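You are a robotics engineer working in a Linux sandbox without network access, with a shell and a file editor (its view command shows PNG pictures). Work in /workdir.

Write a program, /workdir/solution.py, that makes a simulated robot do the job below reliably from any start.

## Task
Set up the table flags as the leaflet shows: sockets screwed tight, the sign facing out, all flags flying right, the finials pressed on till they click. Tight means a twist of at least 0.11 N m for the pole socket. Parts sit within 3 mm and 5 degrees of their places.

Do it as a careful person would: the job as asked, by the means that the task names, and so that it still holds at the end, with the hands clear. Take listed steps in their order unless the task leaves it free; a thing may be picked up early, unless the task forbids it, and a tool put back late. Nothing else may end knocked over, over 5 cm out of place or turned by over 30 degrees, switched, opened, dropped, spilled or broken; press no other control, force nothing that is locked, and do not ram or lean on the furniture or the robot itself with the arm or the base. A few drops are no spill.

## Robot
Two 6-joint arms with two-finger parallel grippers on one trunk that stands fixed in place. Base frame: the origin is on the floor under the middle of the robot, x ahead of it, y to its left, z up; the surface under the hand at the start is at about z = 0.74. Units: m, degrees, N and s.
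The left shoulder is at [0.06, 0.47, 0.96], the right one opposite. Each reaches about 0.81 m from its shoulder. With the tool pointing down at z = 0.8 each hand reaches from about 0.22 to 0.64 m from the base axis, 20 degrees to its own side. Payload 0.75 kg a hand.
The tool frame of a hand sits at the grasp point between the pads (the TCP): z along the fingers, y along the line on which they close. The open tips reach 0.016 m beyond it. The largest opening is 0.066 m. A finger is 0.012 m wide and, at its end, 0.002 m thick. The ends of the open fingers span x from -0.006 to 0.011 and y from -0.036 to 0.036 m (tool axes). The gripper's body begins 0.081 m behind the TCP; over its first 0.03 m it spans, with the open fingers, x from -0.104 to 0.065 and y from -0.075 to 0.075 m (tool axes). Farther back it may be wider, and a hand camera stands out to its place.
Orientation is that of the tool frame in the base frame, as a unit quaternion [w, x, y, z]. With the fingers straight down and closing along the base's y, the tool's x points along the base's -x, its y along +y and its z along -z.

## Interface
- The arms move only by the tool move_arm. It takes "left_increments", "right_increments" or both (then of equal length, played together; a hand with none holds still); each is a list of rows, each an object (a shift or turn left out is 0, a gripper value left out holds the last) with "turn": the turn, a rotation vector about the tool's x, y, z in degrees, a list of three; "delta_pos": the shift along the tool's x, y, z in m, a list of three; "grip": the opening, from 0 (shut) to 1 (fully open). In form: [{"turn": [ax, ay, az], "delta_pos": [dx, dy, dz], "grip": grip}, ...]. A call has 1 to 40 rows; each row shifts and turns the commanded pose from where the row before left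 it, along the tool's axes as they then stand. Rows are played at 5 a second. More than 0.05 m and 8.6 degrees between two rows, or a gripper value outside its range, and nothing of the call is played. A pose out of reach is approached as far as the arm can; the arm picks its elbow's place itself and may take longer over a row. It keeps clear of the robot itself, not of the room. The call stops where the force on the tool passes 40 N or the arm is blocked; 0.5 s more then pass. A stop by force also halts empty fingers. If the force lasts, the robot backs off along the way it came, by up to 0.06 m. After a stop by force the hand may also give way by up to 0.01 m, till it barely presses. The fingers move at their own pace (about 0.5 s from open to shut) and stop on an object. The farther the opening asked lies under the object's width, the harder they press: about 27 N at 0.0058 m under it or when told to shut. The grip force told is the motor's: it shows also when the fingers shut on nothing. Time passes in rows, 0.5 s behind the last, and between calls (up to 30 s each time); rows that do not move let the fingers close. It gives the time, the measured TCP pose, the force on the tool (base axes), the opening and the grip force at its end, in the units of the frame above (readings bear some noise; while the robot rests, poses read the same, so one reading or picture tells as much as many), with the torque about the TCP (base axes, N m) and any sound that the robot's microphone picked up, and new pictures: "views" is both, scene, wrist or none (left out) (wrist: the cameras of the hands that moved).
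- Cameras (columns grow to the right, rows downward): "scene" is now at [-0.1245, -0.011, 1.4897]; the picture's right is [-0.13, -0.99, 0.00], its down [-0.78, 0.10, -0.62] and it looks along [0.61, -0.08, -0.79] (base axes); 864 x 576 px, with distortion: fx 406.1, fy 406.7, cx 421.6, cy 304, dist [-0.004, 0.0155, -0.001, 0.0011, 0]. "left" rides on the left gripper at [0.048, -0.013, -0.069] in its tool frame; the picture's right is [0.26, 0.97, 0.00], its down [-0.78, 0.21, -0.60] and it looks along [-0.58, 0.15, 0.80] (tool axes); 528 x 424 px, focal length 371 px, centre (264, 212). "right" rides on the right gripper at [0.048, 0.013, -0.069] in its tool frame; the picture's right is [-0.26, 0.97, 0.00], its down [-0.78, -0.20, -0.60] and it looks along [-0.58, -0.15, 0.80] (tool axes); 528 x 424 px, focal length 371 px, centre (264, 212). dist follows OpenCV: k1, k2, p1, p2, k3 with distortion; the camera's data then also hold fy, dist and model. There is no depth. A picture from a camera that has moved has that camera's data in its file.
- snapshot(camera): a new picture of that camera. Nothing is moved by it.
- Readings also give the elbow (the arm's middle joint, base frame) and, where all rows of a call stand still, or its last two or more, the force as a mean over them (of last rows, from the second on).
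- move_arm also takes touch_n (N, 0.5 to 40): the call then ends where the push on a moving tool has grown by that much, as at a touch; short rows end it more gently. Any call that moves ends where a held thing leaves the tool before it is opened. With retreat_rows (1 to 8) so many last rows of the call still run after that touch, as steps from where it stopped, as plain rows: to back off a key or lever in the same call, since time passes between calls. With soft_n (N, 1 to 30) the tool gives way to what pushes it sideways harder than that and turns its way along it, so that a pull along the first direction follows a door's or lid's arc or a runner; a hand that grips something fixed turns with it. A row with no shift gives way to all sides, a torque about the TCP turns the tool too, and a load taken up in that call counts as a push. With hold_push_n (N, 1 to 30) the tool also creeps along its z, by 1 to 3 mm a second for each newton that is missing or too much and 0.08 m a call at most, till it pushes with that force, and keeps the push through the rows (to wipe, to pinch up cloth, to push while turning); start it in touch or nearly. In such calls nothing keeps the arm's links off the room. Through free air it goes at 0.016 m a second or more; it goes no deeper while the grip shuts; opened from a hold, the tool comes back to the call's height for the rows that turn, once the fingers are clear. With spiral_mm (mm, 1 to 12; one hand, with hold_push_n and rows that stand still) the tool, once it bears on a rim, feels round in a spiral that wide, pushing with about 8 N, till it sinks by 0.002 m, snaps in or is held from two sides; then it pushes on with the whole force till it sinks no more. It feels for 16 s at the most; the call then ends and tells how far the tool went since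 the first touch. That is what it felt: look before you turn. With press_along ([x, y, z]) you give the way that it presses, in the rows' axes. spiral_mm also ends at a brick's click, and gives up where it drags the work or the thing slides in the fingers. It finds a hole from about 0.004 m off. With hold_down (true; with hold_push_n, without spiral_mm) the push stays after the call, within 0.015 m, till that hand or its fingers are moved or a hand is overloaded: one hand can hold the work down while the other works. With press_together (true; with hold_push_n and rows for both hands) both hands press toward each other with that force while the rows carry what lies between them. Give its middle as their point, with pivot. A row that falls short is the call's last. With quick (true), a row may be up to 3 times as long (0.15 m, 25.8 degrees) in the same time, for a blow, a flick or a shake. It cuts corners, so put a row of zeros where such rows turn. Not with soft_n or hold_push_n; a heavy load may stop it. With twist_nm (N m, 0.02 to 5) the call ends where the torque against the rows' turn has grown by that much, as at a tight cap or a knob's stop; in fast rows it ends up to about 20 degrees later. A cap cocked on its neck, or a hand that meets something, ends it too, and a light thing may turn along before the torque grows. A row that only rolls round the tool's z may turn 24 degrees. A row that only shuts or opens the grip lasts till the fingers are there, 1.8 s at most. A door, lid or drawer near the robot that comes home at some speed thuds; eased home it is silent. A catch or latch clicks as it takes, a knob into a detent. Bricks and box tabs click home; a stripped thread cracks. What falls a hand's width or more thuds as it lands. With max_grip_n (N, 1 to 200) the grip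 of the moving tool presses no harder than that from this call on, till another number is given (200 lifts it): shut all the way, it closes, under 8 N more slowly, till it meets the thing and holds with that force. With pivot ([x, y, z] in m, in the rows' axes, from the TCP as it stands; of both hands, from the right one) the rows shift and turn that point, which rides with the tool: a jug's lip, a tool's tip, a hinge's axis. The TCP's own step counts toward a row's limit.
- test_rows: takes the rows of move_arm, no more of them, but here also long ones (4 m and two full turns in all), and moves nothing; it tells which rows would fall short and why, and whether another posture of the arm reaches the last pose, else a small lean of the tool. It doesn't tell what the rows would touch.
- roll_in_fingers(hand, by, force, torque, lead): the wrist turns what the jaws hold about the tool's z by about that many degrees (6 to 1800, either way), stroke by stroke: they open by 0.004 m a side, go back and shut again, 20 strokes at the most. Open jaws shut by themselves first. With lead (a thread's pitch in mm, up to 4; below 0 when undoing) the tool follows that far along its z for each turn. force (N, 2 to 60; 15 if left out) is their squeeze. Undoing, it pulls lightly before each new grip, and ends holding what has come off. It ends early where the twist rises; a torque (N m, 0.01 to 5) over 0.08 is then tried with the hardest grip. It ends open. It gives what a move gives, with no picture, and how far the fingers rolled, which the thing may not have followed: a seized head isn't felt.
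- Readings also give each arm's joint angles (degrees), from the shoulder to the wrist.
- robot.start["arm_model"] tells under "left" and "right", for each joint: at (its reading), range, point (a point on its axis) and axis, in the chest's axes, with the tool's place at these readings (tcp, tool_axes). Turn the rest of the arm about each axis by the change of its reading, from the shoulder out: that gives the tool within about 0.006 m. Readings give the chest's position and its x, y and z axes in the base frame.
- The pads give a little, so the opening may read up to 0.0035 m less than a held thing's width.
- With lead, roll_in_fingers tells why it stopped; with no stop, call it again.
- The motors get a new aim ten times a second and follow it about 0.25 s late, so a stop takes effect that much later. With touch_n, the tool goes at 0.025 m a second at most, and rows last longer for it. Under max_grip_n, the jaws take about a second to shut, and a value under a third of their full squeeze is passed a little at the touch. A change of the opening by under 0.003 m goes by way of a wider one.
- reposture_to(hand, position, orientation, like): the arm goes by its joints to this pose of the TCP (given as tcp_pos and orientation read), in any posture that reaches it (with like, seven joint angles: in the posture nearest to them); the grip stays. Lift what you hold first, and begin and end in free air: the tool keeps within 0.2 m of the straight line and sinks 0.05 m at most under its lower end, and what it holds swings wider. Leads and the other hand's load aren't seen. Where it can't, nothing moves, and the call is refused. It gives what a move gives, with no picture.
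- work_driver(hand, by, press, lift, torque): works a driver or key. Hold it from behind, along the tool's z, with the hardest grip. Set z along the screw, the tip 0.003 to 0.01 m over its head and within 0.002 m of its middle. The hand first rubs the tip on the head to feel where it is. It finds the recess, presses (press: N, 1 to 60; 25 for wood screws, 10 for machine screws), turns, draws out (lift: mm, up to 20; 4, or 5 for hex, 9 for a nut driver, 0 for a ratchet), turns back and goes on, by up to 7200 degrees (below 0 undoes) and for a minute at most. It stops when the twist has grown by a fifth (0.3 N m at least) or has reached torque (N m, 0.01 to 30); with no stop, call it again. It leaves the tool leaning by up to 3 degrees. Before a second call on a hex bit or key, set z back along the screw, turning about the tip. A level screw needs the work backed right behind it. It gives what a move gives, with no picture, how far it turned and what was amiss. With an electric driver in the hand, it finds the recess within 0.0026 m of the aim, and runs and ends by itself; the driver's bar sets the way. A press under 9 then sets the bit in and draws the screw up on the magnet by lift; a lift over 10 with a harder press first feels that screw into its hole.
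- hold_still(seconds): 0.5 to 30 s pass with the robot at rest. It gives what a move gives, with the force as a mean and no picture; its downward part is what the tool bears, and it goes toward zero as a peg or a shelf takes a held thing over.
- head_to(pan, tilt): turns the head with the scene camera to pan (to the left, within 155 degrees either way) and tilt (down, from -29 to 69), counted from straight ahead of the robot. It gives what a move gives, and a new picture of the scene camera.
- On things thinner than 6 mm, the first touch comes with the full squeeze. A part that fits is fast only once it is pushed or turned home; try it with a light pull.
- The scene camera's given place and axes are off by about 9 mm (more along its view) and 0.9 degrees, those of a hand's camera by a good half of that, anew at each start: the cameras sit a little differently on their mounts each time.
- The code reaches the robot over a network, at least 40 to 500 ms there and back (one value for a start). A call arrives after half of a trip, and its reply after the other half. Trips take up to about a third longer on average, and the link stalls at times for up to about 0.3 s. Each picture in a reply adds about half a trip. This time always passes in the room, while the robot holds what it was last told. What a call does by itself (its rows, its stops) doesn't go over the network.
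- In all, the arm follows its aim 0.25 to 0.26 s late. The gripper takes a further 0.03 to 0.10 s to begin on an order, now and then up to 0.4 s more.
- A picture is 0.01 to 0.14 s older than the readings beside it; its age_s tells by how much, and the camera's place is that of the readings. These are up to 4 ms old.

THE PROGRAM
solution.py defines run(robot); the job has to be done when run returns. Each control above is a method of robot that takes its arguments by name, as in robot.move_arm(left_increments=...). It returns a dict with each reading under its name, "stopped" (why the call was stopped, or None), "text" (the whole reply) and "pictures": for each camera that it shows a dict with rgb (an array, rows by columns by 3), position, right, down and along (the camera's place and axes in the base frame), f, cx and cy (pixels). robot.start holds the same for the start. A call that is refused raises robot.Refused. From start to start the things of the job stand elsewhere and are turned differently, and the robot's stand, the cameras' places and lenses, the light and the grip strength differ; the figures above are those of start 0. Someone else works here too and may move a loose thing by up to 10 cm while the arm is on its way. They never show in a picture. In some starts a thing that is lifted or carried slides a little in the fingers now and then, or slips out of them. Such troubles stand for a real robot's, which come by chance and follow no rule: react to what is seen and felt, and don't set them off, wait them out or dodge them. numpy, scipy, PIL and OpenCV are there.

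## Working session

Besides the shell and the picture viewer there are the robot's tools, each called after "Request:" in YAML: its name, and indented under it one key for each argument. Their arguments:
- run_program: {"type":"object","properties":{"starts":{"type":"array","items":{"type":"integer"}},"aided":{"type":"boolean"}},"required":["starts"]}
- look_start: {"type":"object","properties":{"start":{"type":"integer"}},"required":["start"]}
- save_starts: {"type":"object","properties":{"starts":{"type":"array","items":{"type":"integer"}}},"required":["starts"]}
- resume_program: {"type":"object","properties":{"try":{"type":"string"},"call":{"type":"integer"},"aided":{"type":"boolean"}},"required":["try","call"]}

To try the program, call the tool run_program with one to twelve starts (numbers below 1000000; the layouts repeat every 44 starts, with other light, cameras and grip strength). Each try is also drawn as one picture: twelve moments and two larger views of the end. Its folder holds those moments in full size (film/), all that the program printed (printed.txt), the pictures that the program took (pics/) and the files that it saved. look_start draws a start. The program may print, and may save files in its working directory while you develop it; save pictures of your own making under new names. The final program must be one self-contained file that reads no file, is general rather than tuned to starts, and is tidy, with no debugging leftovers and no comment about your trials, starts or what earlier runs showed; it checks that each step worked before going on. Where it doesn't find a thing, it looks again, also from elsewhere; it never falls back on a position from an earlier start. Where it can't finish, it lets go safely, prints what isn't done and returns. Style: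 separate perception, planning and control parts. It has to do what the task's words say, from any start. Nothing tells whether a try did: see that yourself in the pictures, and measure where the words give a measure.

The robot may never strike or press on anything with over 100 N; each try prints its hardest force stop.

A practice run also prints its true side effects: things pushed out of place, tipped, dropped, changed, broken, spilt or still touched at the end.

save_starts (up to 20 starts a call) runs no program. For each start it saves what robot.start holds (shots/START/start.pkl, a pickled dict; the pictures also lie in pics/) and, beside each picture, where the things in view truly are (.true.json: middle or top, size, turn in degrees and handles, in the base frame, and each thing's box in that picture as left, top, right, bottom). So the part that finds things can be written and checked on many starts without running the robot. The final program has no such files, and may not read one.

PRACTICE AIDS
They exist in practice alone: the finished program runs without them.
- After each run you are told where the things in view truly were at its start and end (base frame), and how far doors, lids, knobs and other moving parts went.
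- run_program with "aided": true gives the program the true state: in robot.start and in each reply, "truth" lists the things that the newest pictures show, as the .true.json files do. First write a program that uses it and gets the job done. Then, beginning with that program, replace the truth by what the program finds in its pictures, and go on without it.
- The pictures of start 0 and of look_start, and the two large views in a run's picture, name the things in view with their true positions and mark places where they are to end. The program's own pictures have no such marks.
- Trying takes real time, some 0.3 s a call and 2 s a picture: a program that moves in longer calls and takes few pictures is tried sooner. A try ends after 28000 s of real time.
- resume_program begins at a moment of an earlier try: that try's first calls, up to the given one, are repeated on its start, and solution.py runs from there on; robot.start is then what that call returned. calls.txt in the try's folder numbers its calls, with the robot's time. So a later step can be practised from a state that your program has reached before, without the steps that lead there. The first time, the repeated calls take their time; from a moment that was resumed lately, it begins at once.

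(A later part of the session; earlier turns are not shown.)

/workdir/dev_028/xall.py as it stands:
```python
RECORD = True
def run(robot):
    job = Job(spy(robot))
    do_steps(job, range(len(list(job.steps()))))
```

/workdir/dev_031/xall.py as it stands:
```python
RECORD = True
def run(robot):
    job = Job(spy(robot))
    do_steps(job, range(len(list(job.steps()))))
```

Request:
run_program:
  starts: [0,1,2,6,9,27]
  aided: true

```text
start 0: the program ran to its end; ended at 147 s after 80 calls; force stops 0; side effects: none; picture: runs/033_start0/film.png
truly, at the start (base frame, m): flag pole middle [0.538, 0.08, 0.839], turned -90.0 degrees; teal flag middle [0.388, -0.467, 0.784], turned -90.0 degrees; flag pole middle [0.538, 0.142, 0.839], turned -90.0 degrees; orange flag middle [0.538, -0.468, 0.784], turned -90.0 degrees; flag pole middle [0.538, 0.204, 0.839], turned -90.0 degrees; purple flag middle [0.463, -0.467, 0.784], turned -90.0 degrees; welcome sign middle [0.353, -0.23, 0.766], turned -90.0 degrees; pole socket middle [0.427, 0.06, 0.77], turned 111.0 degrees; ball finial middle [0.362, 0.061, 0.763], turned -112.0 degrees; pole socket middle [0.424, 0.126, 0.77], turned 178.0 degrees; ball finial middle [0.289, 0.105, 0.763], turned 13.0 degrees; pole socket middle [0.412, 0.21, 0.77], turned -109.0 degrees; ball finial middle [0.355, 0.237, 0.763], turned -111.0 degrees; flag board middle [0.438, -0.15, 0.759], turned -90.0 degrees; flag plinth middle [0.498, -0.15, 0.765], turned -90.0 degrees
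truly, at the end (base frame, m): flag pole middle [0.447, -0.071, 0.756], turned -178.0 degrees; teal flag middle [0.388, -0.467, 0.784], turned -90.0 degrees; flag pole middle [0.538, 0.142, 0.839], turned -90.0 degrees; orange flag middle [0.538, -0.468, 0.784], turned -90.0 degrees; flag pole middle [0.538, 0.204, 0.839], turned -90.0 degrees; purple flag middle [0.463, -0.467, 0.784], turned -90.0 degrees; welcome sign middle [0.353, -0.23, 0.766], turned -90.0 degrees; pole socket middle [0.427, 0.06, 0.77], turned 111.0 degrees; ball finial middle [0.362, 0.061, 0.763], turned -112.0 degrees; pole socket middle [0.424, 0.126, 0.77], turned 178.0 degrees; ball finial middle [0.289, 0.105, 0.763], turned 13.0 degrees; pole socket middle [0.412, 0.21, 0.77], turned -109.0 degrees; ball finial middle [0.355, 0.237, 0.763], turned -111.0 degrees; flag board middle [0.438, -0.15, 0.759], turned -90.0 degrees; flag plinth middle [0.498, -0.15, 0.765], turned -90.0 degrees
again: neither hand can bring the pole to its place
again: neither hand can bring the pole to its place
again: neither hand can bring the pole to its place
again: the pole is not where it was
again: the pole is not where it was

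start 1: the program ran to its end; ended at 170 s after 96 calls; force stops 0; side effects: none; picture: runs/033_start1/film.png
truly, at the start (base frame, m): flag pole middle [0.538, 0.23, 0.839], turned -90.0 degrees; teal flag middle [0.388, -0.317, 0.784], turned -90.0 degrees; flag pole middle [0.538, 0.292, 0.839], turned -90.0 degrees; orange flag middle [0.538, -0.318, 0.784], turned -90.0 degrees; flag pole middle [0.538, 0.354, 0.839], turned -90.0 degrees; purple flag middle [0.463, -0.317, 0.784], turned -90.0 degrees; welcome sign middle [0.353, -0.08, 0.766], turned -90.0 degrees; pole socket middle [0.418, 0.176, 0.77], turned 7.0 degrees; ball finial middle [0.32, 0.239, 0.763], turned -143.0 degrees; pole socket middle [0.483, 0.319, 0.77], turned 34.0 degrees; ball finial middle [0.384, 0.272, 0.763], turned 57.0 degrees; pole socket middle [0.456, 0.404, 0.77], turned -12.0 degrees; ball finial middle [0.444, 0.456, 0.754], turned 150.0 degrees; flag board middle [0.438, 0.0, 0.759], turned -90.0 degrees; flag plinth middle [0.498, 0.0, 0.765], turned -90.0 degrees
truly, at the end (base frame, m): flag pole middle [0.312, 0.084, 0.756], turned -53.0 degrees; teal flag middle [0.388, -0.317, 0.784], turned -90.0 degrees; flag pole middle [0.538, 0.292, 0.839], turned -90.0 degrees; orange flag middle [0.538, -0.318, 0.784], turned -90.0 degrees; flag pole middle [0.538, 0.354, 0.839], turned -90.0 degrees; purple flag middle [0.463, -0.317, 0.784], turned -90.0 degrees; welcome sign middle [0.353, -0.08, 0.766], turned -90.0 degrees; pole socket middle [0.418, 0.176, 0.77], turned 7.0 degrees; ball finial middle [0.32, 0.239, 0.763], turned -143.0 degrees; pole socket middle [0.483, 0.319, 0.77], turned 34.0 degrees; ball finial middle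 [0.384, 0.272, 0.763], turned 57.0 degrees; pole socket middle [0.456, 0.404, 0.77], turned -12.0 degrees; ball finial middle [0.444, 0.456, 0.754], turned 150.0 degrees
again: the pole is not where it was
again: the pole is not where it was
again: neither hand can bring the pole to its place
again: the pole is not where it was
again: the pole is not where it was

start 2: the program crashed; ended at 101 s after 61 calls; force stops 0; side effects: none; picture: runs/033_start2/film.png
truly, at the start (base frame, m): flag pole middle [0.488, 0.28, 0.839], turned -90.0 degrees; teal flag middle [0.338, -0.267, 0.784], turned -90.0 degrees; flag pole middle [0.488, 0.342, 0.839], turned -90.0 degrees; orange flag middle [0.488, -0.267, 0.784], turned -90.0 degrees; flag pole middle [0.488, 0.404, 0.839], turned -90.0 degrees; purple flag middle [0.413, -0.267, 0.784], turned -90.0 degrees; welcome sign middle [0.303, -0.03, 0.766], turned -90.0 degrees; pole socket middle [0.448, 0.262, 0.77], turned 43.0 degrees; ball finial middle [0.303, 0.28, 0.763], turned -90.0 degrees; pole socket middle [0.421, 0.345, 0.77], turned 86.0 degrees; ball finial middle [0.335, 0.314, 0.763], turned -51.0 degrees; pole socket middle [0.454, 0.513, 0.761], turned -141.0 degrees; ball finial middle [0.335, 0.44, 0.763], turned 103.0 degrees; flag plinth middle [0.448, 0.05, 0.765], turned -90.0 degrees; flag board middle [0.388, 0.05, 0.759], turned -90.0 degrees; flag leaflet middle [0.712, 0.102, 0.873], turned -82.0 degrees
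truly, at the end (base frame, m): flag pole middle [0.299, 0.109, 0.756], turned -28.0 degrees; teal flag middle [0.338, -0.267, 0.784], turned -90.0 degrees; flag pole middle [0.488, 0.342, 0.839], turned -90.0 degrees; orange flag middle [0.488, -0.267, 0.784], turned -90.0 degrees; flag pole middle [0.488, 0.404, 0.839], turned -90.0 degrees; purple flag middle [0.413, -0.267, 0.784], turned -90.0 degrees; welcome sign middle [0.303, -0.03, 0.766], turned -90.0 degrees; pole socket middle [0.448, 0.262, 0.77], turned 43.0 degrees; ball finial middle [0.303, 0.28, 0.763], turned -90.0 degrees; pole socket middle [0.421, 0.345, 0.77], turned 86.0 degrees; ball finial middle [0.335, 0.314, 0.763], turned -51.0 degrees; pole socket middle [0.454, 0.513, 0.761], turned -141.0 degrees; ball finial middle [0.335, 0.44, 0.763], turned 103.0 degrees; white lead middle [0.494, -0.54, 0.743]; white plug middle [0.585, -0.504, 0.747], turned -90.0 degrees
Traceback (most recent call last):
  File "solution.py", line 2434, in run
    job.attempt('again', again); log('END', job.robot.calls, job.robot.last['time_s'])
    ~~~~~~~~~~~^^^^^^^^^^^^^^^^
  File "solution.py", line 2229, in attempt
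    action()
    ~~~~~~^^
  File "solution.py", line 2431, in again
    job.take_stock(next(job.views())); part = [p for p in job.parts if p.kind == 'pole' and not p.upright][0]
                                              ~~~~~~~~~~~~~~~~~~~~~~~~~~~~~~~~~~~~~~~~~~~~~~~~~~~~~~~~~~~~^^^
IndexError: list index out of range

start 6: the program ran to its end; ended at 163 s after 93 calls; force stops 0; side effects: flag pole0 is still touched; picture: runs/033_start6/film.png
truly, at the start (base frame, m): flag pole middle [0.588, 0.18, 0.839], turned -90.0 degrees; teal flag middle [0.438, -0.367, 0.784], turned -90.0 degrees; flag pole middle [0.588, 0.242, 0.839], turned -90.0 degrees; orange flag middle [0.588, -0.368, 0.784], turned -90.0 degrees; flag pole middle [0.588, 0.304, 0.839], turned -90.0 degrees; purple flag middle [0.513, -0.368, 0.784], turned -90.0 degrees; welcome sign middle [0.403, -0.13, 0.766], turned -90.0 degrees; pole socket middle [0.461, 0.188, 0.77], turned 39.0 degrees; ball finial middle [0.33, 0.169, 0.763], turned 132.0 degrees; pole socket middle [0.503, 0.263, 0.77], turned 42.0 degrees; ball finial middle [0.443, 0.232, 0.763], turned -23.0 degrees; pole socket middle [0.519, 0.317, 0.77], turned -113.0 degrees; ball finial middle [0.434, 0.29, 0.763], turned 32.0 degrees; flag board middle [0.488, -0.05, 0.759], turned -90.0 degrees; flag plinth middle [0.548, -0.05, 0.765], turned -90.0 degrees
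truly, at the end (base frame, m): flag pole middle [0.567, -0.051, 0.913], turned -167.0 degrees; flag pole middle [0.588, 0.242, 0.839], turned -90.0 degrees; orange flag middle [0.588, -0.368, 0.784], turned -90.0 degrees; flag pole middle [0.588, 0.304, 0.839], turned -90.0 degrees; purple flag middle [0.513, -0.368, 0.784], turned -90.0 degrees; welcome sign middle [0.403, -0.13, 0.766], turned -90.0 degrees; pole socket middle [0.461, 0.188, 0.77], turned 39.0 degrees; ball finial middle [0.33, 0.169, 0.763], turned 132.0 degrees; pole socket middle [0.503, 0.263, 0.77], turned 42.0 degrees; ball finial middle [0.443, 0.232, 0.763], turned -23.0 degrees; pole socket middle [0.519, 0.317, 0.77], turned -113.0 degrees; ball finial middle [0.434, 0.29, 0.763], turned 32.0 degrees; flag plinth middle [0.548, -0.05, 0.765], turned -90.0 degrees; flag board middle [0.488, -0.05, 0.759], turned -90.0 degrees; flag leaflet middle [0.813, -0.055, 0.873], turned -88.0 degrees
again: the pole is not where it was
again: the pole is not where it was
held again

start 9: the program ran to its end; ended at 184 s after 95 calls; force stops 0; side effects: none; picture: runs/033_start9/film.png
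truly, at the start (base frame, m): flag pole middle [0.488, 0.13, 0.839], turned -90.0 degrees; teal flag middle [0.338, -0.417, 0.784], turned -90.0 degrees; flag pole middle [0.488, 0.192, 0.839], turned -90.0 degrees; orange flag middle [0.488, -0.417, 0.784], turned -90.0 degrees; flag pole middle [0.488, 0.254, 0.839], turned -90.0 degrees; purple flag middle [0.413, -0.417, 0.784], turned -90.0 degrees; welcome sign middle [0.303, -0.18, 0.766], turned -90.0 degrees; pole socket middle [0.356, 0.112, 0.77], turned -70.0 degrees; ball finial middle [0.283, 0.109, 0.763], turned 61.0 degrees; pole socket middle [0.437, 0.163, 0.77], turned -61.0 degrees; ball finial middle [0.295, 0.219, 0.763], turned -136.0 degrees; pole socket middle [0.455, 0.307, 0.77], turned -43.0 degrees; ball finial middle [0.329, 0.279, 0.763], turned -41.0 degrees; flag board middle [0.388, -0.1, 0.759], turned -90.0 degrees; flag plinth middle [0.448, -0.1, 0.765], turned -90.0 degrees
truly, at the end (base frame, m): flag pole middle [0.35, -0.068, 0.756], turned 0.0 degrees; teal flag middle [0.338, -0.417, 0.784], turned -90.0 degrees; flag pole middle [0.488, 0.192, 0.839], turned -90.0 degrees; orange flag middle [0.488, -0.417, 0.784], turned -90.0 degrees; flag pole middle [0.488, 0.254, 0.839], turned -90.0 degrees; purple flag middle [0.413, -0.417, 0.784], turned -90.0 degrees; welcome sign middle [0.303, -0.18, 0.766], turned -90.0 degrees; pole socket middle [0.356, 0.112, 0.77], turned -70.0 degrees; ball finial middle [0.283, 0.109, 0.763], turned 61.0 degrees; pole socket middle [0.437, 0.163, 0.77], turned -61.0 degrees; ball finial middle [0.295, 0.219, 0.763], turned -136.0 degrees; pole socket middle [0.455, 0.307, 0.77], turned -43.0 degrees; ball finial middle [0.329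, 0.279, 0.763], turned -41.0 degrees
again: the pole is not where it was
again: the pole is not where it was
again: the pole is not where it was
again: neither hand can bring the pole to its place
again: the pole is not where it was

start 27: the program ran to its end; ended at 166 s after 94 calls; force stops 0; side effects: none; picture: runs/033_start27/film.png
truly, at the start (base frame, m): flag pole middle [0.588, 0.23, 0.839], turned -90.0 degrees; teal flag middle [0.438, -0.317, 0.784], turned -90.0 degrees; flag pole middle [0.588, 0.292, 0.839], turned -90.0 degrees; orange flag middle [0.588, -0.318, 0.784], turned -90.0 degrees; flag pole middle [0.588, 0.354, 0.839], turned -90.0 degrees; purple flag middle [0.513, -0.318, 0.784], turned -90.0 degrees; welcome sign middle [0.403, -0.08, 0.766], turned -90.0 degrees; pole socket middle [0.498, 0.247, 0.77], turned 86.0 degrees; ball finial middle [0.427, 0.255, 0.763], turned -155.0 degrees; pole socket middle [0.549, 0.306, 0.77], turned -123.0 degrees; ball finial middle [0.358, 0.283, 0.763], turned -113.0 degrees; pole socket middle [0.404, 0.435, 0.761], turned 105.0 degrees; ball finial middle [0.391, 0.336, 0.763], turned 102.0 degrees; flag board middle [0.488, 0.0, 0.759], turned -90.0 degrees; flag plinth middle [0.548, 0.0, 0.765], turned -90.0 degrees
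truly, at the end (base frame, m): flag pole middle [0.402, 0.043, 0.756], turned -29.0 degrees; teal flag middle [0.438, -0.317, 0.784], turned -90.0 degrees; flag pole middle [0.588, 0.292, 0.839], turned -90.0 degrees; orange flag middle [0.588, -0.318, 0.784], turned -90.0 degrees; flag pole middle [0.588, 0.354, 0.839], turned -90.0 degrees; purple flag middle [0.513, -0.318, 0.784], turned -90.0 degrees; welcome sign middle [0.403, -0.08, 0.766], turned -90.0 degrees; pole socket middle [0.498, 0.247, 0.77], turned 86.0 degrees; ball finial middle [0.427, 0.255, 0.763], turned -155.0 degrees; pole socket middle [0.549, 0.306, 0.77], turned -123.0 degrees; ball finial middle [0.358, 0.283, 0.763], turned -113.0 degrees; pole socket middle [0.404, 0.435, 0.761], turned 105.0 degrees; ball finial middle [0.391, 0.336, 0.763], turned 102.0 degrees
again: the pole is not where it was
again: the pole is not where it was
again: neither hand can bring the pole to its place
again: the pole is not where it was
again: the pole is not where it was
```

```bash
cd /workdir && ls && cat build.sh && cat dev/xall.py && wc -l dev/*.py
```

```text
__pycache__
base.py
build.sh
dev
dev_028
dev_031
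dev_032
eng.py
ev.py
fing.py
fing2.py
fing3.py
full.py
geo1.py
geo2.py
geo3.py
kin.py
last.sh
lib.py
mont.py
off.py
ov.py
pics
rec.py
runs
s1.txt
s2.txt
shots
solution.py
st.py
start0
sub.py
summ.sh
sweep.py
t.out
t.py
t1.txt
t2.py
t2.txt
t_fl.py
t_side.py
t_tri.py
tools_list.py
v
yaws.py
#!/bin/bash
# build.sh [devtail...]: joins the parts into solution.py; lines ending in #dev are dropped from the clean build
cd /workdir; cat $(LC_ALL=C ls dev/p[0-8]*.py) > full.py; grep -v '#dev$' full.py > lib.py
if [ -n "$1" ]; then cat full.py dev/devtools.py "$@" > solution.py; else cp lib.py solution.py; fi
python3 -c "import ast;ast.parse(open('solution.py').read());ast.parse(open('lib.py').read())"
RECORD = True
PEEK = True
def run(robot):
    job = Job(spy(robot))
    do_steps(job, range(len(list(job.steps()))))
    63 dev/devtools.py
   105 dev/p0_geometry.py
   140 dev/p1_kit.py
   300 dev/p2_perception.py
   136 dev/p2z_survey.py
   246 dev/p3_planning.py
   290 dev/p3z_grasps.py
   298 dev/p4_control.py
   479 dev/p5_skills.py
   258 dev/p6_job.py
    69 dev/x1.py
    15 dev/x10.py
    15 dev/x11.py
    23 dev/x12.py
    21 dev/x13.py
    26 dev/x2.py
    17 dev/x3.py
    51 dev/x4.py
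    25 dev/x5.py
    16 dev/x6.py
    22 dev/x7.py
    16 dev/x8.py
    29 dev/x9.py
     5 dev/xall.py
    98 dev/xbase.py
  2763 total
```

```bash
cd /workdir && cat dev/p6_job.py
```

```text
# ======================================================================================
# The job
# ======================================================================================

PLACES = ('right', 'middle', 'left')
FLAG_COLOURS = ('purple', 'orange', 'teal')
KIT = ([('pole', 'brass')] * 3 + [('flag', colour) for colour in FLAG_COLOURS] + [('sign', 'red')]
       + [('socket', 'brass')] * 3 + [('finial', 'brass')] * 3)
HEAD_POSES = ((0, 52), (18, 58), (-18, 58), (0, 44))
LOOKOUTS = [np.array([x, y, BOARD_Z]) for x, y in product((0.1, -0.1), (0.25, 0.0, -0.25))]
SEATED_DOUBT = {'socket': spread(np.array([1.5, 1.5, 3]), 1.5), 'pole': spread(np.array([1.5, 1.5, 4]), 1.5),
                'sign': spread(np.array([0.7, 1.5, 3]), np.array([2.5, 1, 0.6])), 'finial': spread(4, 3),
                'flag': spread(np.array([3, 4, 4]), np.array([2, 1.5, 3]))}
POLE_LEAN = 2 * DEG
TRIES = 5


class Job:
    """Keeps track of the parts, and takes the leaflet's steps in their order."""

    def __init__(self, robot):
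        self.robot, self.hands, self.fitted = robot, [], {}
        self.parts = [Part('pole', pose(cup)) for cup in CUPS]
        self.halfway, self.screwing = None, {}

    # ---- finding things ----

    def overviews(self):
        """Pictures of the board from one head pose after the other, each with the board's pose."""
        for pan, tilt in HEAD_POSES:
            view = View(self.robot.head_to(pan=pan, tilt=tilt)['pictures']['scene'])
            board = find_board(view)
            if board is not None:
                yield view, board

    def views(self):
        """Pictures to search for parts in: the head's first, then the hands'."""
        for hand in self.hands:
            hand.go_home()
        yield from (view for view, _ in self.overviews())
        for spot in LOOKOUTS:
            yield look_at(self.hands, spot, 70 * DEG)[1]

    def take_stock(self, view):
        """Replaces what is known of the loose parts by what a picture shows."""
        survey = Survey(view)
        found = [part for part in self.parts if part.fitted]
        found += [pole for pole in (Part('pole', pose(cup)) for cup in CUPS) if survey.shows(pole) > 0.25]
        for part in found:
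            survey.explain(part.solids())
        for kind, colour in KIT:
            if sum((part.kind, part.colour) == (kind, colour) for part in found) < KIT.count((kind, colour)):
                where = survey.search(kind, colour)
                if where is not None:
                    found.append(Part(kind, where, colour))
                    survey.explain(found[-1].solids())
        self.parts[:] = found
        log_stock(self, view)  #dev

    def choose(self, kind, colour):
        """Finds a loose part of this kind. Those farthest right go first, as the places do, and lying ones last."""
        for view in self.views():
            self.take_stock(view)
            loose = [part for part in self.parts if (part.kind, part.colour) == (kind, colour) and not part.fitted]
            lying = None
            for part in sorted(loose, key=lambda part: part.foot[1]):
                if kind not in SET_DOWN or self.inspect(part):
                    if part.upright:
                        return part
                    lying = lying or part
            if lying:
                return lying
        raise Setback(f'no {kind} is to be found')

    def inspect(self, part):
        """Has a close look at how a small part stands or lies. False if it isn't there."""
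        middle = (part.foot + part.top) / 2
        _, view = look_at(self.hands, middle, 50 * DEG)
        fit = identify(view, part.kind, middle)
        log_identify(self, view, part, fit)  #dev
        if fit.support < LEAST_SUPPORT[part.kind]:
            return False
        part.pose = fit.pose
        if part.upright:
            part.pose = pose(np.r_[part.foot[:2], surface_z(part.foot)])
        return True

    # ---- the steps ----

    def prepare(self):
        """Finds the board, and learns where the cameras sit and how the arms bend."""
        board = next((board for _, board in self.overviews()), None)
        if board is None:
            raise Setback('the board is not to be found')
        if not self.hands:
            left, right = self.hands = [Hand(self.robot, side, inverse(board), self.parts) for side in ('left', 'right')]
            left.other, right.other = right, left
        for hand in self.hands:
            with suppress(Setback):
                hand.slide(shifted(hand.tool, max(0, hand.home[2, 3] - hand.tool[2, 3]) * UP), step=0.03)
        self.take_stock(next(self.views()))
        for hand in self.hands:
            hand.find_mount()
            calibrate(hand)

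    def install(self, kind, colour, bearer, place):
        """Fits a part of the kit onto its bearer, and checks that it stays there."""
        joint = JOINTS[kind]
        seat = mouth_of(bearer.kind, bearer.pose) @ pose(-joint.depth * UP)
        part = next((hand.load for hand in self.hands if hand.load), self.halfway) or self.choose(kind, colour)
        hand = fetch(self.hands, part, seat, joint.rise)
        viewer = mate(hand, bearer, seat)
        if kind == 'flag':
            with suppress(Setback):
                swing_flag(hand)
        let_go(hand)
        fit = self.find_seated(viewer, kind, seat)
        offset = to_twist(inverse(seat) @ fit.pose)
        log('  seated', kind, mm(offset[:3]), dg(offset[3:]))  #dev
        if not fit.good:
            raise Lost(f'the {kind} did not stay on the {bearer.kind}')
        if (highest_corner(offset) if kind == 'sign' else offset[2]) > max(0.004, joint.depth / 4) and kind != 'finial':
            part.pose, part.rise, self.halfway = fit.pose, max(LIFT, joint.rise - offset[2]), part
            raise Setback(f'the {kind} is not all the way down')
        part.pose, part.fitted = seat, True
        self.fitted[kind, place], self.halfway = part, None

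    def find_seated(self, viewer, kind, seat):
        """Looks for a part on its seat, if need be also from elsewhere."""
        guess = shifted(seat, 0.001 * UP)
        fit = viewer.find(viewer.look(), kind, guess, SEATED_DOUBT[kind])
        if not fit.good:
            with suppress(Setback):
                viewer, view = look_at(self.hands, carry(seat, HEIGHT[kind] / 2 * UP), 25 * DEG)
                fit = viewer.find(view, kind, guess, SEATED_DOUBT[kind])
        return fit

    def fit_socket(self, place):
        self.install('socket', 'brass', Part('stud', pose(STUDS[place])), place)

    def fit_sign(self):
        self.install('sign', 'red', Part('slot', pose(SLOT)), 1)

    def fit_pole(self, place):
        self.install('pole', 'brass', self.fitted['socket', place], place)

    def fit_flag(self, place):
        pole = self.fitted['pole', place]
        self.install('flag', FLAG_COLOURS[place], pole, place)
        pole.pose = pose(pole.foot, turn([POLE_LEAN, 0, 0]))
        self.fitted['flag', place].pose = pole.pose @ pose(COLLAR * UP)

    def fit_finial(self, place):
        self.install('finial', 'brass', Part('mast', self.fitted['flag', place].pose), place)

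    def tighten_socket(self, place):
        self.screwing.setdefault(place, Screwing(self.fitted['socket', place], STUDS[place])).tighten(self.hands)

    def check_flag(self, place):
        """Looks at a flag from above, and gives the angle by which it misses flying to the right."""
        flag, finial = self.fitted['flag', place], self.fitted['finial', place]
        hand, view = look_at(self.hands, carry(flag.pose, [0, -0.05, 0.07]), 65 * DEG)
        fit = hand.find(view, 'flag', flag.pose, spread(2, np.array([1, 1, 12])))
        log('  flag yaw', dg(yaw_of(fit.pose)))  #dev
        if not fit.good:
            raise Setback('the flag is not to be seen')
        flag.pose = flag.pose @ pose(rotation=turn_z(yaw_of(fit.pose) - yaw_of(flag.pose)))
        finial.pose = flag.pose @ pose((HEIGHT['mast'] - JOINTS['finial'].depth) * UP)
        return abs(yaw_of(flag.pose))

    def turn_flag(self, place):
        """Turns a flag by its sleeve or, where that is out of reach, with its pole by the finial."""
        flag = self.fitted['flag', place]
        turned = flag.pose @ pose(rotation=turn_z(-yaw_of(flag.pose)))
        for handle in (flag, self.fitted['finial', place]):
            hand, tool = plan_swing(self.hands, handle)
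            if hand:
                hand.other.go_home()
                close_on(hand, replace(handle), tool, spread(2.5, 1.5))
                with suppress(Setback):
                    swing_flag(hand)
                let_go(hand)
                flag.pose = turned
                return
        raise Setback('neither hand can turn the flag')

    def trim_flags(self):
        """Turns flags that don't fly to the right, till all do with none touched since."""
        for tolerance in np.linspace(2.4, 4.0, 7) * DEG:
            settled = True
            for place in range(len(PLACES)):
                if self.check_flag(place) > tolerance:
                    self.turn_flag(place)
                    settled = False
            if settled:
                return
        raise Setback('the flags do not stay turned')

    def steps(self):
        """What is to be done, in order: (name, action)."""
        yield 'finding the board', self.prepare
        for place, name in enumerate(PLACES):
            yield f'putting the {name} socket on', partial(self.fit_socket, place)
            yield f'screwing the {name} socket tight', partial(self.tighten_socket, place)
        yield 'putting the sign in', self.fit_sign
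        for words, action in (('putting the {} pole in', self.fit_pole), ('putting the {} flag on', self.fit_flag),
                              ('pressing the {} finial on', self.fit_finial)):
            for place, name in enumerate(PLACES):
                yield words.format(name), partial(action, place)
        yield 'setting the flags to fly right', self.trim_flags

    # ---- when something goes wrong ----

    def recover(self, setback):
        """Frees the empty hands and takes them out of the way."""
        if isinstance(setback, Lost) and not any(hand.load for hand in self.hands):
            self.halfway = None
        for hand in self.hands:
            with suppress(Setback):
                if not hand.load and gap(hand.tool, hand.home)[0] > 0.03:
                    hand.grip(min(hand.opening + 0.016, FULL_OPENING))
                    hand.slide(backed(hand.tool, 0.03))
            with suppress(Setback):
                if not hand.load:
                    hand.go_home()

    def attempt(self, name, action):
        for count in range(TRIES):
            for hand in self.hands:
                hand.whim = min(count, 2)
            log('STEP', name, self.robot.calls, self.robot.last['time_s'])  #dev
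            try:
                action()
                return True
            except Setback as setback:
                print(f'{name}: {setback}')
                log('SETBACK', setback)  #dev
                self.recover(setback)
        return False

    def finish(self):
        """Lays down whatever is still held, and takes the hands clear."""
        for hand in self.hands:
            if hand.load:
                with suppress(Setback):
                    lay_down(hand)
        self.recover(None)


def run(robot):
    job = Job(robot)
    steps = list(job.steps())
    while steps and job.attempt(*steps[0]):
        steps.pop(0)
    job.finish()
    print('Not done: ' + '; '.join(name for name, _ in steps) if steps else 'The table flags are set up.')
```

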